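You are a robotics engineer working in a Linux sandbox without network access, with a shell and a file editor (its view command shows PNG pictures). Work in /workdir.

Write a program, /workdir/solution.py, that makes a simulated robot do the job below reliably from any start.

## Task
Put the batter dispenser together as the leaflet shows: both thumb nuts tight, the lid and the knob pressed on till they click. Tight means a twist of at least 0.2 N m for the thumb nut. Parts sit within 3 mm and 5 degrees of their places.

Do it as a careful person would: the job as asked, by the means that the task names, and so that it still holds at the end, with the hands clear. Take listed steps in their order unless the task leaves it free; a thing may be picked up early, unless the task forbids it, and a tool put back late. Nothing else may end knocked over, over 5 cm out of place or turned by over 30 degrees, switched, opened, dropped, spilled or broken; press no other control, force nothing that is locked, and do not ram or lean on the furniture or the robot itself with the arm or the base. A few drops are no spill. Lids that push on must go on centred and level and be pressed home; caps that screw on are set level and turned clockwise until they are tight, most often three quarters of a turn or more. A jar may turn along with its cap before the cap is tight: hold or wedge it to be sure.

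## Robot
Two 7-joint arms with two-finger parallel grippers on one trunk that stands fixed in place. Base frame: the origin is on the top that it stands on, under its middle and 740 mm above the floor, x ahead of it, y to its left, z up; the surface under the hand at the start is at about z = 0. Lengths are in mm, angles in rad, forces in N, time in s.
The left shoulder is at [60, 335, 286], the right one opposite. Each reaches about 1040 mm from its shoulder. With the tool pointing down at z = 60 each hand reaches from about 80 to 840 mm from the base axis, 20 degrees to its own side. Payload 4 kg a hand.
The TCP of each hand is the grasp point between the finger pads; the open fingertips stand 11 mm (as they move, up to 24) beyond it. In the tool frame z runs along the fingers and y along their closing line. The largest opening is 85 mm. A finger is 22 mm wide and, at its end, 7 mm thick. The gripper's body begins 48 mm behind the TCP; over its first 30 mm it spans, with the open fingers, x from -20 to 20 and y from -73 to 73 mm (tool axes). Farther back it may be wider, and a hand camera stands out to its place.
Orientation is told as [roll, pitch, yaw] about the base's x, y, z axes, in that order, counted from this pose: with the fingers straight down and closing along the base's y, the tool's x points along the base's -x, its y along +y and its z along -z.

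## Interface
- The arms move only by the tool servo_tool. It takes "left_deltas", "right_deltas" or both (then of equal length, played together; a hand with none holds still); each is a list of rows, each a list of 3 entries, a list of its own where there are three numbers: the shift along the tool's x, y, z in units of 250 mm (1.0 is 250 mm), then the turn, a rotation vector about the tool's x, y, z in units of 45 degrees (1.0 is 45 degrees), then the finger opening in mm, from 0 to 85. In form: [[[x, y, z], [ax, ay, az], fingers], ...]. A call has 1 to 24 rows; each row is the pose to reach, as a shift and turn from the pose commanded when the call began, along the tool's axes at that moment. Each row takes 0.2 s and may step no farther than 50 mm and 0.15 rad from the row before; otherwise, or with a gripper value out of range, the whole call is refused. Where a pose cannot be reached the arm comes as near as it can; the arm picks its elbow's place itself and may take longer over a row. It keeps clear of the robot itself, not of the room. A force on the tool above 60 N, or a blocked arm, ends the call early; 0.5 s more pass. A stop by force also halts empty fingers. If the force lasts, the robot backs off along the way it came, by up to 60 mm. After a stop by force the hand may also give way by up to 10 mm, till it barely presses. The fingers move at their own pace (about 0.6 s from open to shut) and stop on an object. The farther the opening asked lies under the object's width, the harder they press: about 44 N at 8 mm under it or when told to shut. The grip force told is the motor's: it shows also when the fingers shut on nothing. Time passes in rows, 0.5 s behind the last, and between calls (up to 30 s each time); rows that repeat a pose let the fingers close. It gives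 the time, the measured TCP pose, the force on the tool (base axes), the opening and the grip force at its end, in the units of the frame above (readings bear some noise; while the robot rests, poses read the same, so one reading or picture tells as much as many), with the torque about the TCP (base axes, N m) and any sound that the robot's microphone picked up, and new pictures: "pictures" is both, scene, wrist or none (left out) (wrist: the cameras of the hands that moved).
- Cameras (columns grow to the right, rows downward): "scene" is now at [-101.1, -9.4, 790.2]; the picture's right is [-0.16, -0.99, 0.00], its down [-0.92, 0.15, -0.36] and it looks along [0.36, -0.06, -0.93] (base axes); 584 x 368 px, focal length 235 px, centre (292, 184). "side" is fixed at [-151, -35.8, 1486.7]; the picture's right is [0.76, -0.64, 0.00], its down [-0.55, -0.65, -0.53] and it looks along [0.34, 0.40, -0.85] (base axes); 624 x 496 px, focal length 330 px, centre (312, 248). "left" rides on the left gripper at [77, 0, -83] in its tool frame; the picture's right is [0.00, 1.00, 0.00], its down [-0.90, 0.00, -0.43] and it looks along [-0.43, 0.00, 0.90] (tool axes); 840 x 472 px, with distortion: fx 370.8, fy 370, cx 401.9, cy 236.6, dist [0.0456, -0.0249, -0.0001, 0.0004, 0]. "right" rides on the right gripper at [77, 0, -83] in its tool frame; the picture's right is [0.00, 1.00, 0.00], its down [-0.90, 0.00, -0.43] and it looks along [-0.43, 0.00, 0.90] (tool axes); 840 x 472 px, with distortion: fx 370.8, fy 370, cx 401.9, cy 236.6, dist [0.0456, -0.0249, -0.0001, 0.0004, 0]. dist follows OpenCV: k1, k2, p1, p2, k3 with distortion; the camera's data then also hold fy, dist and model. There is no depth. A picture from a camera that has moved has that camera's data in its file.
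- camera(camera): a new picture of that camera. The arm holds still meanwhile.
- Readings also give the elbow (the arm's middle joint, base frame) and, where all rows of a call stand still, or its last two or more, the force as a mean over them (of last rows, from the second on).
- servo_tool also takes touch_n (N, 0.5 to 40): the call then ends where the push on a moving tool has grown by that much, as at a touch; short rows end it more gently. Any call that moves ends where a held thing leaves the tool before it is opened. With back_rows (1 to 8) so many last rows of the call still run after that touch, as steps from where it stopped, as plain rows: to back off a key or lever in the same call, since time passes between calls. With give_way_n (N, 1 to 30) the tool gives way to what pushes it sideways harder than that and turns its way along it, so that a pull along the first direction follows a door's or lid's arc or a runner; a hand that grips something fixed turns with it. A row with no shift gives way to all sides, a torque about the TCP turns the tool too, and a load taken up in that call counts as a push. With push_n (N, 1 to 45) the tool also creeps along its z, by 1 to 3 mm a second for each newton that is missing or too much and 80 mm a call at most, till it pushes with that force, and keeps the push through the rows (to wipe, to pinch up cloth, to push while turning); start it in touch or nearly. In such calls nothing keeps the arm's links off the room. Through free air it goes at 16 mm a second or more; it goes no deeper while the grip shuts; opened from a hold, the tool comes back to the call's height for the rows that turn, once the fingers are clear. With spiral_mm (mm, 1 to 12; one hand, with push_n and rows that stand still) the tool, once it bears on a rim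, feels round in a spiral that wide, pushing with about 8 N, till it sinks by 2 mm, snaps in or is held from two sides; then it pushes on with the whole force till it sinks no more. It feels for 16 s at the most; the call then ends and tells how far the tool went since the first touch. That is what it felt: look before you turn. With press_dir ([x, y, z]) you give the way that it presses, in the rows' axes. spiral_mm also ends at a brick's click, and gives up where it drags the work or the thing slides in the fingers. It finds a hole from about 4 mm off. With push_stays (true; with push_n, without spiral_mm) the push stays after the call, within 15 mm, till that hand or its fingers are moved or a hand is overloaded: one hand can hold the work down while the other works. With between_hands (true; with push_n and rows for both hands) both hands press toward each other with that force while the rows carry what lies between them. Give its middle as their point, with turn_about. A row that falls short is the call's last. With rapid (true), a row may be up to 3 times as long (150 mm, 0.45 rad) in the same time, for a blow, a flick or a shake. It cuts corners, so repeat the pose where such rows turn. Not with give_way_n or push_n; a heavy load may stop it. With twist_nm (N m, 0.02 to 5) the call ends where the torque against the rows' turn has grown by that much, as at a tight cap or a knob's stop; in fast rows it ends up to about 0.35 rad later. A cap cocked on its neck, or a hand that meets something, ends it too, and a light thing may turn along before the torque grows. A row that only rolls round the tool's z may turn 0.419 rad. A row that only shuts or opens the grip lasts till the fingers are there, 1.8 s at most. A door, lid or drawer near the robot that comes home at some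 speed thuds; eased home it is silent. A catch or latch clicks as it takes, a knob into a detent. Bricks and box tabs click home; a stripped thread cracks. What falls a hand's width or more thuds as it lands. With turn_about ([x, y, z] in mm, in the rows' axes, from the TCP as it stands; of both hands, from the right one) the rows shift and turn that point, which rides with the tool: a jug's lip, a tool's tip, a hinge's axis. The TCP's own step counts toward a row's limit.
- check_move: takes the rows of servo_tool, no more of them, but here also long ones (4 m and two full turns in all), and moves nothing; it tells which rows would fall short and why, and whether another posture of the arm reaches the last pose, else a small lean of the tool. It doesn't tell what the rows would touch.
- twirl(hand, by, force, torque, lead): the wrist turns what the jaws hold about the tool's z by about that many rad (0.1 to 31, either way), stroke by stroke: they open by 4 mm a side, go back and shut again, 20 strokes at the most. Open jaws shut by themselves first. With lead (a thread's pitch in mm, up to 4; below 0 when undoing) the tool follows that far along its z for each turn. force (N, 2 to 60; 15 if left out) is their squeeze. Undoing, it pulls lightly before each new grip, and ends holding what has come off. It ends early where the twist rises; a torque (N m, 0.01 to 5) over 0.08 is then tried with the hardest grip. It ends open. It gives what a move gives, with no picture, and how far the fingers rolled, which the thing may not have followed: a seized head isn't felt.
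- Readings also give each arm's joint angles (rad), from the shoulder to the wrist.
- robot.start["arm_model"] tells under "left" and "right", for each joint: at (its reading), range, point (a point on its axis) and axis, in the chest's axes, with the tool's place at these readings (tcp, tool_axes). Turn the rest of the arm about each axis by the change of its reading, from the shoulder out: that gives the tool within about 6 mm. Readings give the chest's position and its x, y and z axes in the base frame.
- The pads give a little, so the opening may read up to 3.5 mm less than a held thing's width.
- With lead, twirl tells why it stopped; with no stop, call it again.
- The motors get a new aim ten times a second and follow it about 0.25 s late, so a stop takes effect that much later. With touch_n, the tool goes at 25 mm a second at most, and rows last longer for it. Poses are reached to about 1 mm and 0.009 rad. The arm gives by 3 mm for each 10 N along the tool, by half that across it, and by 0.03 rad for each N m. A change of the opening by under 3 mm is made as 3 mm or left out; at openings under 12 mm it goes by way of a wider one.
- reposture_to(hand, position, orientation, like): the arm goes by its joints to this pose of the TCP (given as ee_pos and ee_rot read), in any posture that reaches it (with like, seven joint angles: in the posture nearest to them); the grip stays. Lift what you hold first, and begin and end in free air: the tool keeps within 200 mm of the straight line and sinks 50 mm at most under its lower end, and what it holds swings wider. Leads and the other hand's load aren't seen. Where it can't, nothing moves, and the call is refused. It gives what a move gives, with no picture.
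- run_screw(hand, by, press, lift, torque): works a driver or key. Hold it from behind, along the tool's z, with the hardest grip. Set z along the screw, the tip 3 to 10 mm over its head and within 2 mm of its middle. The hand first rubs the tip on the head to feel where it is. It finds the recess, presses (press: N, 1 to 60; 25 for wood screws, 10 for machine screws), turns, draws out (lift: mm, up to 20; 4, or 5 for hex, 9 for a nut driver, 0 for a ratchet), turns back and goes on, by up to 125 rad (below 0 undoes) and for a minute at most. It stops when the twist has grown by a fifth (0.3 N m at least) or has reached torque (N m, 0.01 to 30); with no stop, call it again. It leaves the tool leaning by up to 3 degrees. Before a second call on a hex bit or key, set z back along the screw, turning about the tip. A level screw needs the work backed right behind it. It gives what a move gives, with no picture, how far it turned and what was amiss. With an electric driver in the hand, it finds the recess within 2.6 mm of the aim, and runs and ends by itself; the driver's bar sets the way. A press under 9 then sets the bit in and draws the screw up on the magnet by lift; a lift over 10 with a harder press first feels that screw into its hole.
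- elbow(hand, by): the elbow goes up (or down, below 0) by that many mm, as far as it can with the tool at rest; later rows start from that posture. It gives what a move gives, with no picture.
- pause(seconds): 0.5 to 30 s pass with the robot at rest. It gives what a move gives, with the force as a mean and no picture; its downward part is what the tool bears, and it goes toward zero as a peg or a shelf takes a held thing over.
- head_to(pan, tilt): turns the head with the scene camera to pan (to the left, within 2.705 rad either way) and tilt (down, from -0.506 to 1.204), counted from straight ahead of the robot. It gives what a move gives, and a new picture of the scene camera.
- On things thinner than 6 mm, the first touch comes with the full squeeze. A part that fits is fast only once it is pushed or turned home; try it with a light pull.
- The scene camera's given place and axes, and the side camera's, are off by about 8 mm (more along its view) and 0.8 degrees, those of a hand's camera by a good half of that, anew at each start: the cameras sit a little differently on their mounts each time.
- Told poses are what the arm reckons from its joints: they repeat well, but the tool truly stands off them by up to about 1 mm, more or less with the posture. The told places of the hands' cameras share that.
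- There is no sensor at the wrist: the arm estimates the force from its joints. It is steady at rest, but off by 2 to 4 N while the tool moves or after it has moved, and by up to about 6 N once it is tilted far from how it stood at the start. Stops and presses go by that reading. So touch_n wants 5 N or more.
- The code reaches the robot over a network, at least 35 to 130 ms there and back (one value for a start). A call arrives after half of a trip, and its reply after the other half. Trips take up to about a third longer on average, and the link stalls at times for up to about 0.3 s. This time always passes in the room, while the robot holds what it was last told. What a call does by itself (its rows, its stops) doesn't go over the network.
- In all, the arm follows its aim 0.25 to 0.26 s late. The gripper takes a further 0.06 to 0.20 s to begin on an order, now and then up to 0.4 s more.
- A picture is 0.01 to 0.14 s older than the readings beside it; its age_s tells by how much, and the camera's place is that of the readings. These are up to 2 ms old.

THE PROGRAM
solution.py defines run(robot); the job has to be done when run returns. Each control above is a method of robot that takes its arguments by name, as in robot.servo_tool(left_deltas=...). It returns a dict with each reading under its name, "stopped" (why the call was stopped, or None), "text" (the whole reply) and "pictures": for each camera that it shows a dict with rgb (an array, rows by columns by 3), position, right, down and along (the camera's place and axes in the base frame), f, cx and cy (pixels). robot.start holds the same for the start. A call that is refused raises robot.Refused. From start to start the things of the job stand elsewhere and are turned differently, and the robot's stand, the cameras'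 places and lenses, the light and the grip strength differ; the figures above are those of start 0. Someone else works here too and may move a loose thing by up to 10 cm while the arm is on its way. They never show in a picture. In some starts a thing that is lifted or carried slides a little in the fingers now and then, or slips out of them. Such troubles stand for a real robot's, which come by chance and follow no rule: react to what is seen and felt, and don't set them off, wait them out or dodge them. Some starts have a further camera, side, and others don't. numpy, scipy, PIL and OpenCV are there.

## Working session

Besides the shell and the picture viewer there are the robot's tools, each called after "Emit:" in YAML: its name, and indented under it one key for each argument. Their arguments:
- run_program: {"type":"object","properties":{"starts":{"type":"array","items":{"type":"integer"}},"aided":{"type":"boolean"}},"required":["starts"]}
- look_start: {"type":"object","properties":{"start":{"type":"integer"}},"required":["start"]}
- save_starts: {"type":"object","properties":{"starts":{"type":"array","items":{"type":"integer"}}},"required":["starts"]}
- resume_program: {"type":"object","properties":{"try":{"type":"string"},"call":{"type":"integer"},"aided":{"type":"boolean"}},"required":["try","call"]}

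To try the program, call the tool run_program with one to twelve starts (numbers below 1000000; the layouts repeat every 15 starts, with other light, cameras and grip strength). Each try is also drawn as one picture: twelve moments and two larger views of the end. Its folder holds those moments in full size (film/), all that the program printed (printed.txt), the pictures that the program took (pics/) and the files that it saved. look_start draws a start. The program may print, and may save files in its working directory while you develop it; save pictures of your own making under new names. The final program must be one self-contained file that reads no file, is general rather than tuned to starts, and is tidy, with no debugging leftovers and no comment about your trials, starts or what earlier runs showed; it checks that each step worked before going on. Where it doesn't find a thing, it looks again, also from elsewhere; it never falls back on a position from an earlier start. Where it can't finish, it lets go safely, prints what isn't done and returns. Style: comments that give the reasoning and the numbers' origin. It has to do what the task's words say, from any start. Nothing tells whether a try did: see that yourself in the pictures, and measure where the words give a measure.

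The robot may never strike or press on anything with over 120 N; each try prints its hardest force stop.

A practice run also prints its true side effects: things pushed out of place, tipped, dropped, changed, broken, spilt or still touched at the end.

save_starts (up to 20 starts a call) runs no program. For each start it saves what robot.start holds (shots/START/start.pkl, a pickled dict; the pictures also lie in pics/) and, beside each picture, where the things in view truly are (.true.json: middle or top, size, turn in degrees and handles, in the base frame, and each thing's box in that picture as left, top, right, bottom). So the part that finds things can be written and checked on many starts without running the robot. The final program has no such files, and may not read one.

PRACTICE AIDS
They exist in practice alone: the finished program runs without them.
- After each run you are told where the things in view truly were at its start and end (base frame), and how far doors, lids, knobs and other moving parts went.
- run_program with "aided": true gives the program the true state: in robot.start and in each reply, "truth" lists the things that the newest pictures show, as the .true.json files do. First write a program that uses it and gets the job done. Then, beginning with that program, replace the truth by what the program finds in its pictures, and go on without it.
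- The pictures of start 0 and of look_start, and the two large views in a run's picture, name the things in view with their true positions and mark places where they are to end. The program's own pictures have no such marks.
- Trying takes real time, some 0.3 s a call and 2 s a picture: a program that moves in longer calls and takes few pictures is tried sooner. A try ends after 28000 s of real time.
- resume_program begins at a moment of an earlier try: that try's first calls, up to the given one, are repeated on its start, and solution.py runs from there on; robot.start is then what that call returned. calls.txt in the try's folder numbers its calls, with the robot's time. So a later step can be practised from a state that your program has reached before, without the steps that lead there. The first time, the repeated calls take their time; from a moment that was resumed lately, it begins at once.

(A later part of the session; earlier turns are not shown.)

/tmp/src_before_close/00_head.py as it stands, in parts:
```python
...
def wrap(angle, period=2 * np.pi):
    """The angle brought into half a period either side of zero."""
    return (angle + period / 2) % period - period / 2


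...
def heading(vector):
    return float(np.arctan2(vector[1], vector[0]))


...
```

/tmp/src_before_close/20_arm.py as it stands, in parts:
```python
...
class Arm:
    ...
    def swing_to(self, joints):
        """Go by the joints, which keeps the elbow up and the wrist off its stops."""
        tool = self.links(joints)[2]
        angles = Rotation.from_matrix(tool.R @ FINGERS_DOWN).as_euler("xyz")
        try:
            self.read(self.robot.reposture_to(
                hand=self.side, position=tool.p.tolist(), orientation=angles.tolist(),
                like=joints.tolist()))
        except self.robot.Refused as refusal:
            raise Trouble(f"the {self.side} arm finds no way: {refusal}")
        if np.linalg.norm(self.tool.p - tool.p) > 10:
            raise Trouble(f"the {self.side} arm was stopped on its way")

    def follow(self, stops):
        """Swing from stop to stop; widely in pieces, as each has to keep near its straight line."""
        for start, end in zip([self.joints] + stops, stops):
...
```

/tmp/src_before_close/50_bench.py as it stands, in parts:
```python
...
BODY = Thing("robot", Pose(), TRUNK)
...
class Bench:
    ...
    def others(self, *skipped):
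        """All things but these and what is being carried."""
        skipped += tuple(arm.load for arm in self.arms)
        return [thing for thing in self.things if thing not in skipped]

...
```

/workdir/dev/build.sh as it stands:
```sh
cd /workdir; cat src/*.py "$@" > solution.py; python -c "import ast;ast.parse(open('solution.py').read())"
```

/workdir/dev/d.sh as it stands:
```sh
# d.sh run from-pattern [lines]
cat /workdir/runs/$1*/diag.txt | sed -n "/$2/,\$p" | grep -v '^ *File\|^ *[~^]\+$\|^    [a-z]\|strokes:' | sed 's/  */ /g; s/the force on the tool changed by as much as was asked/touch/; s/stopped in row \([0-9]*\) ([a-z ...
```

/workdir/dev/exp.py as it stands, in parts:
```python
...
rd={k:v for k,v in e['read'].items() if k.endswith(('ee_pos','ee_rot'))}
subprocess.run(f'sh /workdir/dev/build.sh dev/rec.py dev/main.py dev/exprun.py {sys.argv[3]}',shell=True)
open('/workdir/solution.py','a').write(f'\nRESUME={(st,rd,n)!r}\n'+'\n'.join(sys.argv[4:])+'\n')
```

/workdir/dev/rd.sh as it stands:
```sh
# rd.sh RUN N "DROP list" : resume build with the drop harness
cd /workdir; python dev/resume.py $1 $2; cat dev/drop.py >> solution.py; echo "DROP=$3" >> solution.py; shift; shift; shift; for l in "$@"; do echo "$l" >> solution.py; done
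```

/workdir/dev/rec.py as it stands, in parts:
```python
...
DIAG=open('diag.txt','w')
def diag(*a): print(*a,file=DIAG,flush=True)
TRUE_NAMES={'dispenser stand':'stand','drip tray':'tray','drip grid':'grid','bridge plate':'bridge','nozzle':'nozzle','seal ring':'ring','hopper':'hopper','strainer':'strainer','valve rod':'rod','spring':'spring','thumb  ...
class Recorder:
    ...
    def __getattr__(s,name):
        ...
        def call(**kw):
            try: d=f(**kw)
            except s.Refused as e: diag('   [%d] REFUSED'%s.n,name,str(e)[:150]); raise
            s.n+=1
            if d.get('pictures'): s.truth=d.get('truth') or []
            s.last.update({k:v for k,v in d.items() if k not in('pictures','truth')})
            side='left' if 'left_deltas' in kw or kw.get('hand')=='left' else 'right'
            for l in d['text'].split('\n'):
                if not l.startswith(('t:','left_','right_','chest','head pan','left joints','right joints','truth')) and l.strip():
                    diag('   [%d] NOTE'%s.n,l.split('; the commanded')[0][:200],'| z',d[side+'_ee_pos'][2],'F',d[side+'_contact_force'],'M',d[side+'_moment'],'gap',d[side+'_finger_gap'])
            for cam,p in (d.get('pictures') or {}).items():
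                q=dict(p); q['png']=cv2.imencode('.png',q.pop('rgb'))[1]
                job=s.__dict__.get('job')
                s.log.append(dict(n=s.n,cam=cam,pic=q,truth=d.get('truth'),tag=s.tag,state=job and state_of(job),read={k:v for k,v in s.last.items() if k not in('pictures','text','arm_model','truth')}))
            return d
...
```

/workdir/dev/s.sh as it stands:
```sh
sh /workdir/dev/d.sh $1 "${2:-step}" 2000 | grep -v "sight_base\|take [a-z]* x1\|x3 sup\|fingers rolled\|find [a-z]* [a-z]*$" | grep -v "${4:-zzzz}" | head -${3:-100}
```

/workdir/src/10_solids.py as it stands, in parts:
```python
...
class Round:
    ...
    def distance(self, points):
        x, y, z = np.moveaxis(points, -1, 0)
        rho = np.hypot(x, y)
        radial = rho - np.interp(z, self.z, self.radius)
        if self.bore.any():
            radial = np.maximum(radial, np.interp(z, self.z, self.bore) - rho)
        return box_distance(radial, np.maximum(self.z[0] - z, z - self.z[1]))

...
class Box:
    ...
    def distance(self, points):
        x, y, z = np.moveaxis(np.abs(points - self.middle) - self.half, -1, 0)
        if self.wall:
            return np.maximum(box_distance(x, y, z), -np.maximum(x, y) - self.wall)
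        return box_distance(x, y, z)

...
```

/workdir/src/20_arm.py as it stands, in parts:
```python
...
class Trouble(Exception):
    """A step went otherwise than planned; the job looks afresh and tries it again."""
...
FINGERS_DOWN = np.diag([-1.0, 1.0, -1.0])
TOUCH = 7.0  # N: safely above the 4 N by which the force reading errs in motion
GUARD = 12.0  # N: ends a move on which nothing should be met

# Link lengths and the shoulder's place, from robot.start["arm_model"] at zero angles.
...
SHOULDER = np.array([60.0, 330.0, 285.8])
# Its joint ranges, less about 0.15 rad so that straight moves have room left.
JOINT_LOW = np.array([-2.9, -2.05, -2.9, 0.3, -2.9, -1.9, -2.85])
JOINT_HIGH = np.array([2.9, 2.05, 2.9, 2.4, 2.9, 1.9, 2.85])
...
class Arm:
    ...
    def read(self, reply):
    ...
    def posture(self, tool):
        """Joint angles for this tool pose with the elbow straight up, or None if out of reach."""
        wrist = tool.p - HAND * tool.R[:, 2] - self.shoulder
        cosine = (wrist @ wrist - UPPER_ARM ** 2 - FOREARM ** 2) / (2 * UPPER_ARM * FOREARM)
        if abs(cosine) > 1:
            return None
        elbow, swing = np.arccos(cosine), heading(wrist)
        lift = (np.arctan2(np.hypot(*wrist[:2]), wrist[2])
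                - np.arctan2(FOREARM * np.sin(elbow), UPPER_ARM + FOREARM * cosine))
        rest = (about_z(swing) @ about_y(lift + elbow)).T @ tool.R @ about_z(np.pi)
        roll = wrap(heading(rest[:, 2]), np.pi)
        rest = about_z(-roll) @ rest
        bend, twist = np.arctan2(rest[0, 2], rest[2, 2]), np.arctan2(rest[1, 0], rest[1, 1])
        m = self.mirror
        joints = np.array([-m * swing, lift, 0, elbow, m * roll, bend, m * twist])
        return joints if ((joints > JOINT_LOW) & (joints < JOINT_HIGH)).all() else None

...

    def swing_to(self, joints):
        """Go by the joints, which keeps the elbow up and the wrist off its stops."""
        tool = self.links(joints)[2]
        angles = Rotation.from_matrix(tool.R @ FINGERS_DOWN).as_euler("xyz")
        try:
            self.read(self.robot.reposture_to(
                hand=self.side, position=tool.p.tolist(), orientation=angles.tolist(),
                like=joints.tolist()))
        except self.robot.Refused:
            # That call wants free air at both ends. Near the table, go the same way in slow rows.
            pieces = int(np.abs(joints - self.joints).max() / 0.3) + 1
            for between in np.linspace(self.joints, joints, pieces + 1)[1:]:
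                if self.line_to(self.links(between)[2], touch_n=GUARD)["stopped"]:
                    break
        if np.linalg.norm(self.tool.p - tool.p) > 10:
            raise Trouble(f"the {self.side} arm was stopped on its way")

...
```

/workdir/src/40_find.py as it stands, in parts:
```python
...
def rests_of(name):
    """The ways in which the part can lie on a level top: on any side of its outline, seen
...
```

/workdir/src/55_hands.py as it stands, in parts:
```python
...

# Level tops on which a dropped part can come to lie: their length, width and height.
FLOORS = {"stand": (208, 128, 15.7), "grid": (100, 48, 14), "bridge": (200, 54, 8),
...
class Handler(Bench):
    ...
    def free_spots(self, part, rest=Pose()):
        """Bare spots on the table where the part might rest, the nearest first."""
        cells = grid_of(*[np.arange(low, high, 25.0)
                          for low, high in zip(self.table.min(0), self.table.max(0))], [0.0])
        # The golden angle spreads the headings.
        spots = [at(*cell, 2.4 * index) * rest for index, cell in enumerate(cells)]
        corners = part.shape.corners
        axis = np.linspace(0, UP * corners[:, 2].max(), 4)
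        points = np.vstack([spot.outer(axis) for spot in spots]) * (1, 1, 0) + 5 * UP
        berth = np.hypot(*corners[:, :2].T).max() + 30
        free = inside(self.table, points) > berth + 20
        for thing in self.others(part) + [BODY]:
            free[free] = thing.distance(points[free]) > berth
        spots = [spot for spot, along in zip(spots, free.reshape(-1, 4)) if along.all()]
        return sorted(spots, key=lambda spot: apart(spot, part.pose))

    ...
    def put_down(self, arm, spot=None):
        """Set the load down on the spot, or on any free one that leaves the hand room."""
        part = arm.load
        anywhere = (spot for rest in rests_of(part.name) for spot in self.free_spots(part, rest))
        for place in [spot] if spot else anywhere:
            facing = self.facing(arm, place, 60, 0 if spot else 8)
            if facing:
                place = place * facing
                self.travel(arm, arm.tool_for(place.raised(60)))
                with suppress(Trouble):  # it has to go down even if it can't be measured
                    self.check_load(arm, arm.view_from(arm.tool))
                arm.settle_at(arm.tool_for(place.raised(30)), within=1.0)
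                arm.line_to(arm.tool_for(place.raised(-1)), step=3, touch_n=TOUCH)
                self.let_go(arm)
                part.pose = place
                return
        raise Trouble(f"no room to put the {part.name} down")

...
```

View /workdir/runs/045_start104/film/02_1818s.png

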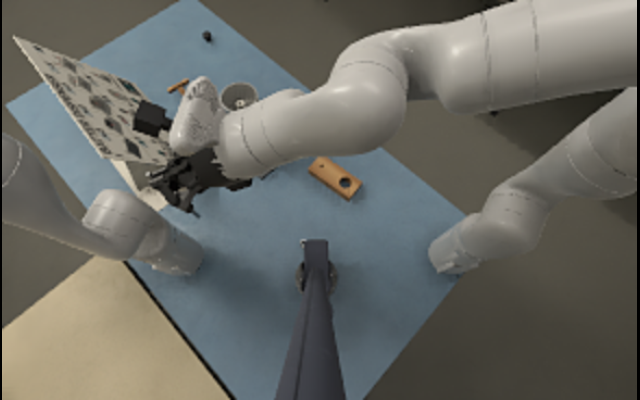

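```bash
cd /workdir; python - <<'E'
p='src/20_arm.py'; s=open(p).read()
a=s.index('        except self.robot.Refused:'); b=s.index('        if np.linalg.norm(self.tool.p - tool.p) > 10')
s=s[:a]+'''        except self.robot.Refused as refusal:
            # The tool may not stray far from the straight line, nor sink; halves stray less.
            if np.abs(joints - self.joints).max() < 0.15 or not splits:
                raise Trouble(f"the {self.side} arm finds no way: {refusal}")
            for stop in ((self.joints + joints) / 2, joints):
                self.swing_to(stop, splits - 1)
'''+s[b:]
s=s.replace("def swing_to(self, joints):","def swing_to(self, joints, splits=3):")
s=s.replace("if np.abs(joints - self.joints).max() < 0.15 or not splits:","if not splits:")
s=s.replace('''TOUCH = 7.0  # N: safely above the 4 N by which the force reading errs in motion
GUARD = 12.0  # N: ends a move on which nothing should be met
''','')
open(p,'w').write(s)
p='src/55_hands.py'; s=open(p).read()
s=s.replace('''# Level tops on which''','''TOUCH = 7.0  # N: safely above the 4 N by which the force reading errs in motion
GUARD = 12.0  # N: ends a move on which nothing should be met
# Level tops on which''')
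s=s.replace('''        for thing in self.others(part) + [BODY]:
            free[free] = thing.distance(points[free]) > berth
''','''        free &= BODY.distance(points) > berth + 60  # the whole hand has to get by there
        for thing in self.others(part):
            free[free] = thing.distance(points[free]) > berth
''')
s=s.replace('''        part = arm.load
        anywhere = (spot for rest in rests_of(part.name) for spot in self.free_spots(part, rest))
''','''        part = arm.load
        rests = rests_of(part.name)[::-1 if part.name == "rod" else 1]  # it would topple
        anywhere = (spot for rest in rests for spot in self.free_spots(part, rest))
''')
open(p,'w').write(s)
p='dev/rec.py'; s=open(p).read()
s=s.replace('''            for l in d['text'].split('\\n'):
                if not l.startswith(('t:',''','''            print(s.n,name,side[0],s.tag,d['t'],*[d[side+k] for k in('_ee_pos','_ee_rot','_joint angles','_contact_force','_finger_gap')],file=TRACE,flush=True)
            for l in d['text'].split('\\n'):
                if not l.startswith(('t:','stops so far',''')
s=s.replace("def diag(","TRACE=open('trace.txt','w')\ndef diag(")
s=s.replace("name,str(e)[:150]);","name,str(e)[:150],np.round(kw.get('like',0),2));")
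open(p,'w').write(s)
E
sh dev/rd.sh 043 703 "['spring','lid','knob']"
```

```text
(no output)
```

Emit:
resume_program:
  try: "043_start104"
  call: 701
  aided: true

```text
start 104: the program ran to its end; ended at 2338 s after 302 calls; force stops 2, the hardest at 72 N; side effects: none; picture: runs/046_start104/film.png
truly, at the start (base frame, mm): dispenser stand middle [389.0, 177.0, 48.0], turned 45.0 degrees; drip tray middle [576.0, 188.0, 9.0], turned 64.0 degrees; drip grid middle [676.0, 365.0, 14.0], turned 47.0 degrees; bridge plate middle [551.0, 398.0, 18.0], turned 38.0 degrees; nozzle middle [69.0, -101.0, 30.0], turned -20.0 degrees; seal ring middle [732.0, 235.0, 4.0], turned -111.0 degrees; hopper middle [165.0, 101.0, 50.0], turned -63.0 degrees; strainer middle [152.0, -173.0, 14.0], turned 157.0 degrees; valve rod middle [299.0, -16.0, 72.0], turned 51.0 degrees; thumb nut middle [297.0, 73.0, 9.0], turned 32.0 degrees; thumb nut middle [576.0, 65.0, 9.0], turned -55.0 degrees; hopper lid middle [446.0, 5.0, 17.0], turned -27.0 degrees; lift knob middle [795.0, 361.0, 14.0], turned 159.0 degrees; leaflet middle [389.0, 502.0, 133.0], turned 42.0 degrees; drying block middle [271.0, -51.0, 15.0], turned 51.0 degrees; wooden rest middle [551.0, 398.0, 7.0], turned 38.0 degrees
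truly, at the end (base frame, mm): dispenser stand middle [388.0, 177.0, 48.0], turned 45.0 degrees; drip tray middle [389.0, 177.0, 25.0], turned 45.0 degrees; drip grid middle [388.0, 178.0, 34.0], turned 44.0 degrees; bridge plate middle [388.0, 177.0, 82.0], turned 44.0 degrees; nozzle middle [388.0, 177.0, 90.0], turned 44.0 degrees; hopper middle [387.0, 177.0, 154.0], turned -80.0 degrees; strainer middle [387.0, 177.0, 168.0], turned 177.0 degrees; valve rod middle [387.0, 177.0, 178.0], turned 165.0 degrees; thumb nut middle [447.0, 235.0, 95.0], turned 128.0 degrees; thumb nut middle [330.0, 119.0, 95.0], turned 90.0 degrees; hopper lid middle [387.0, 177.0, 213.0], turned 5.0 degrees; lift knob middle [387.0, 177.0, 252.0], turned 178.0 degrees; leaflet middle [389.0, 502.0, 133.0], turned 42.0 degrees
rod: it left the fingers; trying again
rod: the right arm was stopped on its way; trying again
rod: the right arm was stopped on its way; trying again
spring: it left the fingers; trying again
lid: it left the fingers; trying again
knob: it left the fingers; trying again
ALL DONE
real 350 cpu 75 MB 195
```

```bash
cd /workdir; sh dev/s.sh 046 "== step 9" 70 "identify\|lambda\|find \|ident\|confirm\|check_load" | cut -c1-200; for n in $(grep "passed its limit" runs/046_start104/diag.txt | sed 's/.*\[\([0-9]*\)\] NOTE.*/\1/'); do awk -v n=$n '$1>=n-4 && $1<=n+1' runs/046_start104/trace.txt | tr -d ','; echo; done
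```

```text
== step 9 rod call 703 t 1728 real 0
 [718] hunted rod [291 50 9] tilt 87 err [-0.4 -0.3 0.9] truetilt 87
 [728] took rod right lean 59 gap 6.8
 [729] NOTE r4: the held thing left the tool | z 61.4 F [0.3, 2.2, 2.3] gap 0.0
== step 9 rod call 731 t 1797 real 46
 [744] hunted rod [289 50 9] tilt 87 err [-0.3 -1.1 0.8] truetilt 87
 [762] took rod right lean 59 gap 6.8
 [765] REFUSED reposture_to it found no way there; nothing moved [1.33 0.07 0 2.13 -1.33 -0.26 1.16]
 [766] REFUSED reposture_to it found no way there; nothing moved [1.33 0.07 0 2.13 -1.33 -0.26 1.16]
 [767] set_in raised Trouble: the right arm was stopped on its way
 [768] NOTE r2: the force on the tool passed its limit at 72 N (the readings are from after the stop) | z 449.1 F [-12.8, 22.3, 9.0] gap 6.8
 [769] NOTE stopped (right hand): the force on the tool passed its limit at 63 N (the readings are from after the stop) | z 445.7 F [-9.3, -7.6, -8.7] gap 6.0
 [769] recover raised Trouble: the right arm was stopped on its way
 [771] REFUSED reposture_to it found no way there; nothing moved [1.09 0.53 0 2.19 1.55 -0.24 2.07]
 [771] REFUSED reposture_to it found no way there; nothing moved [1.2 0.28 -0.02 2.06 0.71 -0.13 1.02]
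 [773] REFUSED reposture_to it found no way there; nothing moved [1.09 0.53 0 2.19 1.55 -0.24 2.07]
 [774] REFUSED reposture_to it found no way there; nothing moved [1.09 0.53 0 2.19 1.55 -0.24 2.07]
== step 9 rod call 781 t 1930 real 126
 [793] took rod right lean 74 gap 6.8
 [796] REFUSED reposture_to it found no way there; nothing moved [1.37 0.11 0 2.32 -0.55 -0.65 0.36]
 [797] REFUSED reposture_to it found no way there; nothing moved [1.37 0.11 0 2.32 -0.55 -0.65 0.36]
 [813] set in, over seat by [-1 -0.1 -0.3]
== step 10 spring call 820 t 2020 real 177
 [830] took spring right lean 20 gap 14.8
 [831] FORCED DROP spring bottom 32 [54 26 0]
== step 10 spring call 834 t 2046 real 191
 [841] hunted spring [112 44 17] tilt 0 err [0.5 -0.4 1.4]
 [854] took spring right lean 20 gap 14.3
 [871] set in, over seat by [-0.6 -0.2 0.4]
== step 11 lid call 875 t 2130 real 237
 [884] took lid right lean 0 gap 28.9
 [885] FORCED DROP lid bottom 32 [21 56 0]
== step 11 lid call 888 t 2151 real 248
 [901] hunted lid [446 9 17] tilt 0 err [-1 0.2 -0.5]
 [913] took lid left lean 0 gap 28.1
 [927] NOTE r18: touch | z 235.5 F [-1.9, 1.0, 3.3] gap 28.1
 [927] set in, over seat by [-0.5 0.3 1.1]
 [928] NOTE heard: snap | z 234.4 F [-2.6, 1.1, 2.3] gap 28.1
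 [928] NOTE r10: touch | z 234.4 F [-2.6, 1.1, 2.3] gap 28.1
== step 12 knob call 932 t 2233 real 295
 [947] took knob left lean 5 gap 27.6
 [948] FORCED DROP knob bottom 31 [-55 -25 0]
== step 12 knob call 951 t 2258 real 305
 [958] hunted knob [788 359 14] tilt 0 err [-0.8 -0.7 0.3]
 [972] took knob left lean 5 gap 27.3
 [988] NOTE r4: touch | z 275.5 F [-0.7, 0.6, 3.9] gap 27.3
 [988] set in, over seat by [-0.3 -0.7 1.5]
 [989] NOTE heard: snap | z 274.0 F [-0.9, 0.9, 0.9] gap 27.3
 [989] NOTE r10: touch | z 274.0 F [-0.9, 0.9, 0.9] gap 27.3
764 reposture_to r set_in 1883.4 [247.1 90.3 136.9] [-0.005 -0.478 -0.768] [1.381 0.721 -0.04 1.501 0.435 1.246 0.749] [0.7 0.6 0.5] 6.8
765 reposture_to r set_in 1890.6 [263.4 172.2 437.5] [-0.002 1.028 -2.108] [1.215 -0.026 -0.105 1.95 0.873 0.318 -1.002] [0.0 -0.4 -2.0] 6.8
766 reposture_to r set_in 1895.7 [197.1 208.9 409.3] [-0.257 1.042 -2.114] [0.878 0.033 -0.449 2.025 0.37 0.028 -0.506] [7.0 -0.7 5.4] 6.8
767 reposture_to r set_in 1898.9 [193.3 218.8 414.8] [-0.248 1.117 -2.114] [1.189 0.04 -0.171 2.066 -0.522 -0.108 0.38] [-29.4 4.0 13.6] 6.8
768 servo_tool r recover 1900.6 [165.2 240.5 449.1] [-0.326 1.145 -2.111] [1.079 0.038 -0.319 1.984 -0.36 -0.052 0.222] [-12.8 22.3 9.0] 6.8
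769 reposture_to r recover 1904.7 [130.3 220.5 445.7] [-0.253 1.14 -1.988] [1.306 -0.023 -0.141 2.04 -0.405 -0.031 0.281] [-9.3 -7.6 -8.7] 6.0

765 reposture_to r set_in 1890.6 [263.4 172.2 437.5] [-0.002 1.028 -2.108] [1.215 -0.026 -0.105 1.95 0.873 0.318 -1.002] [0.0 -0.4 -2.0] 6.8
766 reposture_to r set_in 1895.7 [197.1 208.9 409.3] [-0.257 1.042 -2.114] [0.878 0.033 -0.449 2.025 0.37 0.028 -0.506] [7.0 -0.7 5.4] 6.8
767 reposture_to r set_in 1898.9 [193.3 218.8 414.8] [-0.248 1.117 -2.114] [1.189 0.04 -0.171 2.066 -0.522 -0.108 0.38] [-29.4 4.0 13.6] 6.8
768 servo_tool r recover 1900.6 [165.2 240.5 449.1] [-0.326 1.145 -2.111] [1.079 0.038 -0.319 1.984 -0.36 -0.052 0.222] [-12.8 22.3 9.0] 6.8
769 reposture_to r recover 1904.7 [130.3 220.5 445.7] [-0.253 1.14 -1.988] [1.306 -0.023 -0.141 2.04 -0.405 -0.031 0.281] [-9.3 -7.6 -8.7] 6.0
770 servo_tool r recover 1906.2 [181.1 256.3 472.9] [-0.412 1.164 -2.212] [1.058 0.059 -0.314 1.911 -0.188 -0.028 0.035] [-23.6 19.7 5.4] 6.8
```

```bash
cd /workdir; cat dev/dry.sh dev/dry2.py; python - <<'E'
p='src/20_arm.py'; s=open(p).read()
s=s.replace('''# Its joint ranges, less about 0.15 rad so that straight moves have room left.
JOINT_LOW = np.array([-2.9, -2.05, -2.9, 0.3, -2.9, -1.9, -2.85])''','''# Its joint ranges, less about 0.15 rad so that straight moves have room left. The elbow and the
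# wrist stay bent: where they are straight, the force can't be told from the joints.
JOINT_LOW = np.array([-2.9, -2.05, -2.9, 0.3, -2.9, 0.3, -2.85])''')
s=s.replace("roll = wrap(heading(rest[:, 2]), np.pi)","roll = heading(rest[:, 2])")
open(p,'w').write(s)
E
time sh dev/dry.sh
```

```text
cd /workdir; (OMP_NUM_THREADS=1 python dev/dry.py 0 1 2 3 4 5 6 7 > /tmp/a.txt 2>&1 & OMP_NUM_THREADS=1 python dev/dry.py 8 9 10 11 12 13 14 > /tmp/b.txt 2>&1; wait); cat /tmp/a.txt /tmp/b.txt | cut -c1-330
exec(open('/workdir/dev/dry.py').read().split("for n in map")[0])
def take(s,part,plan):
    tool=part.pose*at(yaw=plan.spin)*plan.hold
    s.note.append('t%.0f:%s%d(%+.0f)'%(np.degrees(part.pose.tilt),plan.arm.side[0],round(np.degrees(np.pi-plan.hold.tilt)),np.degrees(np.pi-tool.tilt)*np.sign(tool.R[2,0]+1e-9))); s.robot.width=GRIPS[part.name].width
    return Job.take(s,part,plan)
Dry.take=take
def forget(s,t): s.gone=t; Job.forget(s,t)
def hunt(s,name):
    t=s.gone; rest=min(rests_of(name),key=lambda r:abs(r.tilt-t.pose.tilt+.1)); m=t.middle
    t.pose=at(yaw=heading(t.pose.R[:,2])-np.pi/2)*rest; t.pose=t.pose.shifted((m-t.middle)*(1,1,0)); s.things.append(t)
Dry.forget=forget; Dry.hunt=hunt
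names=sys.argv[1].split(',')
for n in map(int,sys.argv[2:]):
  rng=np.random.default_rng(n)
  for k,st in enumerate(STEPS):
    if st.part not in names or k==3: continue
    for rest in rests_of(st.part)[1:]:
        r=K2(n); b=Dry(r); b.note=[]; t=time.time(); table_outline=lambda v:disc(np.array([380,0.]),600)
        b.open_up(); b.things=full_layout(n); b.busy=b.arms[0]; b.tuned=b.arms
        for s in STEPS[:k]:
            p=[t for t in b.named(s.part) if t.loose][0]; p.pose=b.seat_of(s); p.loose=False; b.built.append(p)
        p=[t for t in b.named(st.part) if t.loose][0]; home=p.pose.p*(1,1,0)
        for j in range(300):
            p.pose=at(*(home+np.r_[rng.normal(0,25+j/4,2),0]),rng.uniform(0,6.3))*rest
            if clearance(p,b.others(p)+[BODY])>1: break
        try: b.do(st)
        except (Trouble,Stuck) as e: b.note.append('FAIL %s'%e)
        print(n,st.part,np.round(home[:2]),' '.join(b.note),r.swings,'%.0fs'%(time.time()-t),flush=True)
0 tra:l ^68/231 gri:l ^62/184 bri:l _47/257 nut:l ^35/165 nut:l ^35/127 noz:r ^31/124 rin:r32 ^32/141 hop:r ^32/152 str:l ^91/161 rod:l ^74/118 spr:l ^31/158 lid:l20 ^61/150 kno:l ^32/172 86 26332 25s
1 tra:l _38/178 gri:l ^42/203 bri:l ^77/263 nut:l _112/106 nut:l11 nut:l ^35/130 noz:l11 ^31/179 rin:l32 ^61/168 hop:r ^31/164 str:l ^32/235 rod:l ^74/128 spr:l _32/181 lid:l20 ^31/258 kno:l ^31/168 88 26491 28s
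2 tra:l _38/235 gri:l _32/192 bri:l ^47/218 nut:l _35/172 nut:l ^35/164 noz:l ^32/128 rin:l32 ^31/128 hop:l _32/215 str:l20 str:l ^31/144 rod:l ^74/113 spr:l ^31/138 lid:l20 ^32/191 kno:l11 ^31/204 76 23309 29s
3 tra:l ^68/182 gri:l ^32/182 bri:l ^77/237 nut:l _35/155 nut:l5 nut:l ^35/115 noz:l11 ^92/127 rin:l32 ^32/181 hop:l ^31/155 str:l ^61/175 rod:l ^75/107 spr:l ^32/136 lid:r20 ^31/198 kno:l ^31/138 108 28408 28s
4 tra:l _38/204 gri:l ^31/199 bri:l _47/307 nut:l _35/132 nut:l ^35/120 noz:l ^61/160 rin:l32 ^31/250 hop:l _32/228 str:l ^61/212 rod:l ^75/103 spr:l ^31/173 lid:l ^32/191 kno:l _32/192 78 22608 22s
5 tra:l _38/195 gri:l ^32/199 bri:l _47/302 nut:l ^35/120 nut:l ^35/165 noz:l ^31/120 rin:l32 ^31/130 hop:r ^31/162 str:l ^121/137 rod:l ^74/124 spr:l ^32/164 lid:l ^62/172 kno:l ^32/187 83 25769 22s
6 tra:l _38/216 gri:l ^31/198 bri:l _42/268 nut:l _35/124 nut:l ^95/145 noz:l20 ^61/130 rin:l32 ^31/153 hop:r _32/212 str:l ^61/146 rod:l ^75/118 spr:l _32/161 lid:l ^31/181 kno:l ^32/176 88 27899 25s
7 tra:l _38/151 gri:l ^31/167 bri:l ^47/258 nut:r _35/169 nut:l ^35/116 noz:l ^32/165 rin:l32 ^92/127 hop:l ^32/141 str:l ^32/185 rod:l ^75/115 spr:l ^31/133 lid:r ^32/179 kno:l20 ^31/183 94 28299 19s
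8 tra:l _38/212 gri:l ^32/233 bri:l _47/321 nut:l ^35/159 nut:l _35/170 noz:l32 ^62/142 rin:l32 _32/145 hop:r ^32/142 str:l ^62/159 rod:l ^74/103 spr:l5 ^108/131 lid:l ^32/196 kno:l ^32/165 89 24797 27s
9 tra:l _38/212 gri:l5 ^31/212 bri:l _47/263 nut:l _35/161 nut:l ^65/122 noz:l ^31/159 rin:l32 ^31/131 hop:l ^61/144 str:l ^62/179 rod:l ^75/109 spr:l _31/189 lid:l11 ^62/202 kno:l ^31/195 70 21578 24s
10 tra:l _38/166 gri:l ^32/168 bri:l _47/290 nut:r ^34/145 nut:r ^34/130 noz:r ^62/130 rin:r32 ^61/130 hop:r ^32/184 str:r ^32/187 rod:r ^75/110 spr:r ^31/162 lid:r ^31/190 kno:r5 _31/150 88 24301 23s
11 tra:l _38/204 gri:l ^61/246 bri:l _47/288 nut:l _35/170 nut:l ^35/163 noz:l _32/130 rin:l32 ^31/193 hop:l _32/247 str:l ^32/157 rod:l ^74/143 spr:l11 ^32/168 lid:r _32/204 kno:l ^32/147 87 24861 23s
12 tra:r11 ^65/202 gri:l _32/182 bri:l ^47/272 nut:l _112/125 nut:l ^34/117 noz:l ^31/141 rin:l32 ^32/164 hop:l _32/228 str:l ^61/190 rod:l ^75/106 spr:l ^31/143 lid:r ^31/187 kno:l ^32/129 87 27464 23s
13 tra:l _38/170 gri:l ^61/204 bri:l _47/227 nut:l ^35/127 nut:l ^34/150 noz:l _32/167 rin:l32 ^92/127 hop:r ^32/157 str:l ^61/157 rod:l ^74/125 spr:l _32/162 lid:l20 ^91/184 kno:l20 ^151/114 82 24953 24s
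14 tra:l _38/187 gri:l ^32/207 bri:l _47/274 nut:l ^35/113 nut:l _112/138 noz:l ^31/183 rin:l32 ^31/166 hop:l ^31/184 str:l ^61/190 rod:l ^75/144 spr:l20 ^32/268 lid:l _32/181 kno:l5 ^32/163 80 22412 23s
real	3m18.632s
user	5m56.513s
sys	0m5.174s
```

```bash
cd /workdir; (OMP_NUM_THREADS=1 timeout 560 python dev/dry2.py rod,spring,nozzle 0 1 2 3 4 5 6 7 > /tmp/a.txt 2>&1 & OMP_NUM_THREADS=1 timeout 560 python dev/dry2.py rod,spring,nozzle 8 9 10 11 12 13 14 > /tmp/b.txt 2>&1; wait); cat /tmp/a.txt /tmp/b.txt | cut -c1-160
```

```text
0 nozzle [230. 303.] t56:r74(+19) ^32/124 15 4s
0 nozzle [230. 303.] t90:l90(+45) t56:r59(+3) _31/178 21 10s
0 nozzle [230. 303.] t115:r90(+25) t56:l46(-10) ^32/160 28 10s
0 nozzle [230. 303.] FAIL no grip reaches the nozzle 5 3s
0 rod [340. -74.] t87:r59(-28) ^62/118 13 3s
0 spring [ 324. -183.] t90:l74(-16) ^48/269 14 3s
1 nozzle [ 165. -260.] t56:l46(-15) ^61/153 19 5s
1 nozzle [ 165. -260.] FAIL no grip reaches the nozzle 4 4s
1 nozzle [ 165. -260.] t115:l106(-17) t56:l59(+3) ^32/127 17 6s
1 nozzle [ 165. -260.] FAIL no grip reaches the nozzle 4 0s
1 rod [401. -83.] t87:l74(-12) ^65/128 13 3s
1 spring [288.  43.] t90:l106(+16) t90:r74(-16) ^35/124 25 6s
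2 nozzle [ 249. -277.] t56:l32(-24) ^32/163 17 8s
2 nozzle [ 249. -277.] t90:r74(-16) ^62/138 16 3s
2 nozzle [ 249. -277.] t115:l120(-14) t90:r59(-31) ^31/138 25 9s
2 nozzle [ 249. -277.] FAIL no grip reaches the nozzle 7 0s
2 rod [313. -93.] t87:r59(-28) ^62/153 17 3s
2 spring [ 394. -183.] t90:r74(-16) ^35/113 16 1s
3 nozzle [ -37. -161.] t56:l11(-44) _42/509 13 11s
   !! line off the planned range right [384.9  104.95 110.42] [ 1.51  1.05  0.    1.81  1.5   1.31 -2.85]
   !! line off the planned range right [384.9  104.95 110.42] [ 1.51  1.05  0.    1.81  1.5   1.31 -2.85]
3 nozzle [ -37. -161.] t90:r74(-33) ^32/440 19 13s
3 nozzle [ -37. -161.] t115:l74(-41) ^61/128 21 3s
3 nozzle [ -37. -161.] FAIL no grip reaches the nozzle 7 0s
3 rod [348. -88.] t87:l90(+3) t87:l74(+12) ^36/107 21 6s
3 spring [147. -76.] t90:l74(-16) ^95/102 21 3s
4 nozzle [  90. -200.] t56:l46(+25) ^61/124 17 4s
4 nozzle [  90. -200.] t90:l74(-16) ^61/124 19 3s
4 nozzle [  90. -200.] FAIL no grip reaches the nozzle 6 3s
4 nozzle [  90. -200.] FAIL no grip reaches the nozzle 6 0s
4 rod [443. -42.] t87:l74(-12) ^65/126 17 3s
4 spring [ 419. -150.] t90:r74(-16) ^35/103 17 2s
5 nozzle [456.  -1.] t56:l32(-24) ^31/131 13 6s
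5 nozzle [456.  -1.] t90:r74(-33) _32/153 12 2s
5 nozzle [456.  -1.] t115:r120(+5) t56:r20(-36) ^61/226 17 12s
5 nozzle [456.  -1.] FAIL no grip reaches the nozzle 4 0s
5 rod [358. -58.] t87:l74(-12) _35/145 13 3s
5 spring [ 384. -165.] t90:l74(-16) ^48/131 14 2s
6 nozzle [ -36. -106.] t56:r20(-37) _31/408 FAIL no clear way for the right arm 10 9s
6 nozzle [ -36. -106.] t90:r59(-31) _31/444 16 11s
6 nozzle [ -36. -106.] FAIL no grip reaches the nozzle 5 2s
6 nozzle [ -36. -106.] FAIL no grip reaches the nozzle 5 0s
6 rod [286. -92.] t87:l74(-12) ^65/118 15 2s
6 spring [357.   7.] t90:l74(-16) ^35/118 14 2s
7 nozzle [ 243. -132.] t56:l46(-10) ^44/165 16 5s
7 nozzle [ 243. -132.] t90:l74(-16) ^62/119 19 3s
7 nozzle [ 243. -132.] t115:l90(+29) t56:l59(+3) ^31/165 22 13s
7 nozzle [ 243. -132.] FAIL no grip reaches the nozzle 5 0s
7 rod [414. -36.] t87:l74(-12) ^95/151 16 3s
7 spring [169. -93.] t90:l90(-0) t90:l74(-16) ^35/133 16 4s
8 nozzle [ 93. 215.] t56:l32(-24) _32/337 15 11s
8 nozzle [ 93. 215.] t90:r90(+0) FAIL no clear way for the right arm 9 16s
8 nozzle [ 93. 215.] FAIL no grip reaches the nozzle 5 7s
8 nozzle [ 93. 215.] FAIL no grip reaches the nozzle 5 3s
8 rod [334. -35.] t87:l74(-12) ^65/126 16 3s
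8 spring [228.  92.] t90:l74(-16) _51/173 14 2s
9 nozzle [260.   5.] t56:l32(-24) ^104/159 16 5s
9 nozzle [260.   5.] t90:r90(-0) t56:r74(-19) _31/144 20 10s
9 nozzle [260.   5.] FAIL no grip reaches the nozzle 6 2s
9 nozzle [260.   5.] FAIL no grip reaches the nozzle 6 0s
9 rod [386. -36.] t87:l74(-12) ^65/125 16 3s
9 spring [498.  32.] t90:l74(-16) ^65/157 16 2s
10 nozzle [ 491. -374.] t56:r59(+3) ^45/130 14 4s
10 nozzle [ 491. -374.] t90:l74(+21) ^109/130 14 3s
10 nozzle [ 491. -374.] t115:r90(-25) t56:r46(-10) ^31/134 19 9s
10 nozzle [ 491. -374.] FAIL no grip reaches the nozzle 5 0s
10 rod [ 577. -388.] t87:r59(-28) ^122/110 15 3s
10 spring [ 468. -680.] t90:r74(-16) ^35/162 13 1s
11 nozzle [486.  89.] t56:l32(-24) _31/111 12 6s
11 nozzle [486.  89.] t90:l59(-34) _32/127 14 2s
11 nozzle [486.  89.] t115:l59(+56) _31/142 13 2s
11 nozzle [486.  89.] FAIL no grip reaches the nozzle 5 0s
11 rod [256.  17.] t87:l90(-3) t87:l74(-12) ^35/113 21 10s
11 spring [ 110. -215.] FAIL no grip reaches the spring 5 1s
12 nozzle [ 294. -197.] t56:l46(-10) ^32/141 18 7s
12 nozzle [ 294. -197.] t90:r59(-31) ^32/141 15 3s
12 nozzle [ 294. -197.] t115:l106(-17) t56:l59(+3) ^31/141 23 6s
12 nozzle [ 294. -197.] FAIL no grip reaches the nozzle 6 0s
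12 rod [316. -55.] t87:r59(-28) _110/150 18 3s
12 spring [ 374. -128.] t90:l74(-16) ^35/143 16 2s
13 nozzle [401.  31.] t56:l20(-36) ^92/133 11 2s
13 nozzle [401.  31.] t90:l90(-30) t56:l32(-24) ^32/179 18 10s
13 nozzle [401.  31.] t115:r90(-29) t56:r46(-10) ^61/151 15 15s
13 nozzle [401.  31.] FAIL no grip reaches the nozzle 4 0s
13 rod [365. -50.] t87:l90(+3) t87:l74(+12) ^66/114 24 14s
13 spring [295.  81.] t90:l74(+16) _34/228 12 2s
14 nozzle [  69. -101.] t56:l46(-15) ^42/183 16 7s
14 nozzle [  69. -101.] t90:l90(-30) t56:l59(+3) ^32/134 21 16s
14 nozzle [  69. -101.] t115:l120(+5) t56:l46(-10) ^31/134 23 11s
14 nozzle [  69. -101.] FAIL no grip reaches the nozzle 5 0s
14 rod [299. -16.] t87:r59(-28) _110/221 14 3s
14 spring [86. 33.] t90:r74(-16) ^35/164 15 2s
```

```bash
cd /workdir; sh dev/build.sh dev/rec.py dev/main.py
```

```text
(no output)
```

Emit:
run_program:
  starts: [105,106,107,108,109,110]
  aided: true

```text
start 105: the program ran to its end; ended at 1288 s after 546 calls; force stops 0; side effects: none; picture: runs/047_start105/film.png
truly, at the start (base frame, mm): dispenser stand middle [369.0, 147.0, 48.0], turned 42.0 degrees; drip tray middle [727.0, 371.0, 9.0], turned -114.0 degrees; drip grid middle [605.0, 223.0, 14.0], turned 43.0 degrees; bridge plate middle [529.0, 349.0, 18.0], turned 45.0 degrees; nozzle middle [230.0, 303.0, 30.0], turned 110.0 degrees; seal ring middle [603.0, 123.0, 4.0], turned -65.0 degrees; hopper middle [143.0, 106.0, 50.0], turned -136.0 degrees; strainer middle [234.0, -229.0, 14.0], turned 128.0 degrees; valve rod middle [340.0, -74.0, 72.0], turned 35.0 degrees; spring middle [212.0, -76.0, 16.0], turned -22.0 degrees; thumb nut middle [555.0, 273.0, 9.0], turned 77.0 degrees; thumb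 nut middle [534.0, 58.0, 9.0], turned 36.0 degrees; hopper lid middle [79.0, -95.0, 17.0], turned 161.0 degrees; lift knob middle [704.0, 186.0, 14.0], turned 10.0 degrees; leaflet middle [442.0, 546.0, 133.0], turned 44.0 degrees; wooden rest middle [529.0, 349.0, 7.0], turned 45.0 degrees
truly, at the end (base frame, mm): dispenser stand middle [369.0, 147.0, 48.0], turned 41.0 degrees; drip tray middle [368.0, 147.0, 25.0], turned -139.0 degrees; drip grid middle [368.0, 147.0, 34.0], turned 41.0 degrees; bridge plate middle [369.0, 147.0, 82.0], turned 41.0 degrees; nozzle middle [368.0, 147.0, 90.0], turned -135.0 degrees; seal ring middle [368.0, 148.0, 100.0], turned -70.0 degrees; hopper middle [368.0, 147.0, 154.0], turned -165.0 degrees; strainer middle [368.0, 147.0, 168.0], turned 170.0 degrees; valve rod middle [368.0, 147.0, 178.0], turned 57.0 degrees; thumb nut middle [430.0, 201.0, 95.0], turned 66.0 degrees; thumb nut middle [307.0, 93.0, 95.0], turned -1.0 degrees; hopper lid middle [368.0, 147.0, 213.0], turned -131.0 degrees; lift knob middle [368.0, 147.0, 252.0], turned 26.0 degrees; leaflet middle [442.0, 546.0, 133.0], turned 44.0 degrees
ring: the fingers missed the ring; trying again
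knob: the knob has just been moved; trying again
knob: the knob isn't where it was; trying again
ALL DONE
real 826 cpu 76 MB 424

start 106: the program ran to its end; ended at 1659 s after 843 calls; force stops 0; side effects: none; picture: runs/047_start106/film.png
truly, at the start (base frame, mm): dispenser stand middle [427.0, 160.0, 48.0], turned -137.0 degrees; drip tray middle [557.0, 283.0, 9.0], turned 43.0 degrees; drip grid middle [718.0, 328.0, 14.0], turned -29.0 degrees; bridge plate middle [581.0, 444.0, 18.0], turned 55.0 degrees; nozzle middle [165.0, -261.0, 30.0], turned -119.0 degrees; seal ring middle [781.0, 456.0, 4.0], turned -173.0 degrees; hopper middle [178.0, 255.0, 50.0], turned -179.0 degrees; strainer middle [200.0, -137.0, 14.0], turned -163.0 degrees; valve rod middle [401.0, -83.0, 72.0], turned 49.0 degrees; spring middle [288.0, 43.0, 16.0], turned 50.0 degrees; thumb nut middle [819.0, 324.0, 9.0], turned 118.0 degrees; thumb nut middle [513.0, 97.0, 9.0], turned -9.0 degrees; hopper lid middle [131.0, 38.0, 17.0], turned -61.0 degrees; lift knob middle [654.0, 393.0, 14.0], turned 79.0 degrees; leaflet middle [381.0, 531.0, 133.0], turned 54.0 degrees; drying block middle [371.0, -117.0, 15.0], turned 49.0 degrees
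truly, at the end (base frame, mm): dispenser stand middle [427.0, 160.0, 48.0], turned -137.0 degrees; drip tray middle [427.0, 161.0, 25.0], turned 43.0 degrees; drip grid middle [428.0, 160.0, 34.0], turned 43.0 degrees; bridge plate middle [428.0, 160.0, 82.0], turned 43.0 degrees; nozzle middle [429.0, 160.0, 90.0], turned -107.0 degrees; seal ring middle [429.0, 159.0, 100.0], turned 163.0 degrees; hopper middle [429.0, 160.0, 154.0], turned -177.0 degrees; strainer middle [429.0, 160.0, 168.0], turned -110.0 degrees; valve rod middle [429.0, 160.0, 178.0], turned 87.0 degrees; thumb nut middle [366.0, 105.0, 95.0], turned 65.0 degrees; thumb nut middle [487.0, 216.0, 95.0], turned -11.0 degrees; hopper lid middle [429.0, 160.0, 213.0], turned -52.0 degrees; lift knob middle [429.0, 160.0, 252.0], turned 105.0 degrees; leaflet middle [381.0, 531.0, 133.0], turned 54.0 degrees
nut: the nut lies otherwise than planned for; trying again
spring: the spring doesn't go in; trying again
spring: the fingers missed the spring; trying again
spring: no clear way for the left arm; trying again
spring: the spring isn't seated; trying again
ALL DONE
real 1150 cpu 95 MB 399

start 107: the program ran to its end; ended at 1188 s after 510 calls; force stops 0; side effects: none; picture: runs/047_start107/film.png
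truly, at the start (base frame, mm): dispenser stand middle [410.0, 122.0, 48.0], turned 36.0 degrees; drip tray middle [614.0, 239.0, 9.0], turned -178.0 degrees; drip grid middle [595.0, 69.0, 14.0], turned 61.0 degrees; bridge plate middle [556.0, 373.0, 18.0], turned 40.0 degrees; nozzle middle [249.0, -277.0, 30.0], turned -38.0 degrees; seal ring middle [689.0, 342.0, 4.0], turned -145.0 degrees; hopper middle [245.0, -17.0, 50.0], turned -132.0 degrees; strainer middle [174.0, -320.0, 14.0], turned -133.0 degrees; valve rod middle [314.0, -93.0, 72.0], turned 70.0 degrees; spring middle [395.0, -183.0, 16.0], turned 50.0 degrees; thumb nut middle [732.0, 289.0, 9.0], turned 109.0 degrees; thumb nut middle [407.0, -51.0, 9.0], turned 177.0 degrees; hopper lid middle [108.0, -58.0, 17.0], turned -56.0 degrees; lift knob middle [828.0, 329.0, 14.0], turned -178.0 degrees; leaflet middle [384.0, 500.0, 133.0], turned 36.0 degrees; drying block middle [298.0, -136.0, 15.0], turned 70.0 degrees
truly, at the end (base frame, mm): dispenser stand middle [410.0, 122.0, 48.0], turned 36.0 degrees; drip tray middle [410.0, 122.0, 25.0], turned -144.0 degrees; drip grid middle [411.0, 122.0, 34.0], turned 36.0 degrees; bridge plate middle [410.0, 123.0, 82.0], turned 36.0 degrees; nozzle middle [409.0, 122.0, 90.0], turned 16.0 degrees; seal ring middle [409.0, 123.0, 100.0], turned -172.0 degrees; hopper middle [409.0, 122.0, 154.0], turned -102.0 degrees; strainer middle [409.0, 122.0, 168.0], turned -151.0 degrees; thumb nut middle [344.0, 74.0, 95.0], turned 50.0 degrees; thumb nut middle [476.0, 171.0, 95.0], turned 177.0 degrees; hopper lid middle [409.0, 122.0, 213.0], turned -46.0 degrees; lift knob middle [409.0, 122.0, 252.0], turned 160.0 degrees; leaflet middle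 [384.0, 500.0, 133.0], turned 36.0 degrees
ALL DONE
real 762 cpu 71 MB 416

start 108: the program ran to its end; ended at 1285 s after 547 calls; force stops 0; side effects: none; picture: runs/047_start108/film.png
truly, at the start (base frame, mm): dispenser stand middle [403.0, 104.0, 48.0], turned -78.0 degrees; drip tray middle [663.0, 347.0, 9.0], turned 74.0 degrees; drip grid middle [677.0, 170.0, 14.0], turned -148.0 degrees; bridge plate middle [518.0, 401.0, 18.0], turned 36.0 degrees; nozzle middle [-37.0, -161.0, 30.0], turned -78.0 degrees; seal ring middle [771.0, 473.0, 4.0], turned 155.0 degrees; hopper middle [224.0, -27.0, 50.0], turned 151.0 degrees; strainer middle [147.0, -234.0, 14.0], turned -49.0 degrees; valve rod middle [348.0, -88.0, 72.0], turned 47.0 degrees; spring middle [147.0, -76.0, 16.0], turned 54.0 degrees; thumb nut middle [546.0, 164.0, 9.0], turned -159.0 degrees; thumb nut middle [781.0, 278.0, 9.0], turned 101.0 degrees; hopper lid middle [89.0, 95.0, 17.0], turned 61.0 degrees; lift knob middle [594.0, 267.0, 14.0], turned 12.0 degrees; leaflet middle [365.0, 506.0, 133.0], turned 38.0 degrees; drying block middle [317.0, -121.0, 15.0], turned 47.0 degrees
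truly, at the end (base frame, mm): dispenser stand middle [402.0, 104.0, 48.0], turned -77.0 degrees; drip tray middle [402.0, 104.0, 25.0], turned -77.0 degrees; drip grid middle [403.0, 104.0, 34.0], turned 103.0 degrees; bridge plate middle [402.0, 103.0, 82.0], turned -77.0 degrees; nozzle middle [402.0, 103.0, 90.0], turned 85.0 degrees; seal ring middle [401.0, 103.0, 100.0], turned 125.0 degrees; hopper middle [402.0, 103.0, 154.0], turned -175.0 degrees; strainer middle [401.0, 103.0, 168.0], turned -66.0 degrees; valve rod middle [401.0, 103.0, 178.0], turned 73.0 degrees; spring middle [402.0, 102.0, 203.0], turned -172.0 degrees; thumb nut middle [420.0, 24.0, 95.0], turned 146.0 degrees; thumb nut middle [384.0, 184.0, 95.0], turned 77.0 degrees; hopper lid middle [402.0, 103.0, 213.0], turned 110.0 degrees; lift knob middle [401.0, 103.0, 252.0], turned -11.0 degrees; leaflet middle [365.0, 506.0, 133.0], turned 38.0 degrees
ALL DONE
real 806 cpu 77 MB 622

start 109: the program ran to its end; ended at 1384 s after 582 calls; force stops 0; side effects: none; picture: runs/047_start109/film.png
truly, at the start (base frame, mm): dispenser stand middle [368.0, 167.0, 48.0], turned 39.0 degrees; drip tray middle [533.0, 288.0, 9.0], turned 73.0 degrees; drip grid middle [704.0, 496.0, 14.0], turned -153.0 degrees; bridge plate middle [521.0, 434.0, 18.0], turned 38.0 degrees; nozzle middle [90.0, -200.0, 30.0], turned -106.0 degrees; seal ring middle [772.0, 312.0, 4.0], turned -11.0 degrees; hopper middle [143.0, 127.0, 50.0], turned 138.0 degrees; strainer middle [221.0, -165.0, 14.0], turned 35.0 degrees; valve rod middle [443.0, -43.0, 72.0], turned 31.0 degrees; spring middle [157.0, -216.0, 16.0], turned 26.0 degrees; thumb nut middle [469.0, 81.0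, 9.0], turned 126.0 degrees; thumb nut middle [642.0, 250.0, 9.0], turned -13.0 degrees; hopper lid middle [202.0, -18.0, 17.0], turned -49.0 degrees; lift knob middle [543.0, 86.0, 14.0], turned -153.0 degrees; leaflet middle [294.0, 520.0, 133.0], turned 50.0 degrees; drying block middle [404.0, -66.0, 15.0], turned 31.0 degrees
truly, at the end (base frame, mm): dispenser stand middle [368.0, 168.0, 48.0], turned 38.0 degrees; drip tray middle [368.0, 167.0, 25.0], turned 38.0 degrees; drip grid middle [368.0, 168.0, 34.0], turned -142.0 degrees; bridge plate middle [368.0, 168.0, 82.0], turned 38.0 degrees; nozzle middle [368.0, 168.0, 90.0], turned -143.0 degrees; seal ring middle [368.0, 169.0, 100.0], turned 0.0 degrees; hopper middle [368.0, 168.0, 154.0], turned 103.0 degrees; strainer middle [367.0, 169.0, 168.0], turned 92.0 degrees; thumb nut middle [303.0, 117.0, 95.0], turned -65.0 degrees; hopper lid middle [202.0, -18.0, 17.0], turned -49.0 degrees; lift knob middle [543.0, 86.0, 14.0], turned -153.0 degrees; leaflet middle [294.0, 520.0, 133.0], turned 50.0 degrees; wooden rest middle [521.0, 434.0, 7.0], turned 38.0 degrees; drying block middle [404.0, -66.0, 15.0], turned 31.0 degrees
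spring: the spring isn't seated; trying again
spring: the spring isn't where it was; trying again
spring: the spring lies otherwise than planned for; trying again
spring: the fingers missed the spring; trying again
spring: the spring lies otherwise than planned for; trying again
spring: it left the fingers; trying again
spring: no grip reaches the spring; trying again
FAILED after 10 Trouble('no grip reaches the spring')
real 893 cpu 112 MB 419

start 110: the program ran to its end; ended at 1335 s after 586 calls; force stops 0; side effects: none; picture: runs/047_start110/film.png
truly, at the start (base frame, mm): dispenser stand middle [384.0, 157.0, 48.0], turned 43.0 degrees; drip tray middle [561.0, 239.0, 9.0], turned 55.0 degrees; drip grid middle [639.0, 195.0, 14.0], turned -130.0 degrees; bridge plate middle [533.0, 420.0, 18.0], turned 54.0 degrees; nozzle middle [456.0, -1.0, 30.0], turned -150.0 degrees; seal ring middle [560.0, 86.0, 4.0], turned -160.0 degrees; hopper middle [165.0, 179.0, 50.0], turned 109.0 degrees; strainer middle [196.0, -205.0, 14.0], turned -110.0 degrees; valve rod middle [358.0, -58.0, 72.0], turned 57.0 degrees; spring middle [85.0, -34.0, 16.0], turned -176.0 degrees; thumb nut middle [718.0, 372.0, 9.0], turned 73.0 degrees; thumb nut middle [759.0, 299.0, 9.0], turned -113.0 degrees; hopper lid middle [215.0, 10.0, 17.0], turned -176.0 degrees; lift knob middle [656.0, 321.0, 14.0], turned 166.0 degrees; leaflet middle [371.0, 532.0, 133.0], turned 45.0 degrees; drying block middle [333.0, -96.0, 15.0], turned 57.0 degrees
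truly, at the end (base frame, mm): dispenser stand middle [384.0, 157.0, 48.0], turned 43.0 degrees; drip tray middle [385.0, 158.0, 25.0], turned 43.0 degrees; drip grid middle [384.0, 159.0, 34.0], turned -137.0 degrees; bridge plate middle [384.0, 158.0, 82.0], turned 43.0 degrees; nozzle middle [384.0, 158.0, 90.0], turned -137.0 degrees; seal ring middle [383.0, 158.0, 100.0], turned -177.0 degrees; hopper middle [383.0, 158.0, 154.0], turned 86.0 degrees; strainer middle [383.0, 158.0, 168.0], turned -66.0 degrees; valve rod middle [383.0, 158.0, 178.0], turned 73.0 degrees; spring middle [383.0, 157.0, 203.0], turned -179.0 degrees; thumb nut middle [444.0, 213.0, 95.0], turned 29.0 degrees; thumb nut middle [324.0, 102.0, 95.0], turned 176.0 degrees; hopper lid middle [383.0, 158.0, 213.0], turned -100.0 degrees; lift knob middle [383.0, 158.0, 252.0], turned 104.0 degrees; leaflet middle [371.0, 532.0, 133.0], turned 45.0 degrees
grid: it left the fingers; trying again
nut: the nut has just been moved; trying again
nut: the nut isn't where it was; trying again
strainer: it left the fingers; trying again
ALL DONE
real 861 cpu 89 MB 673
```

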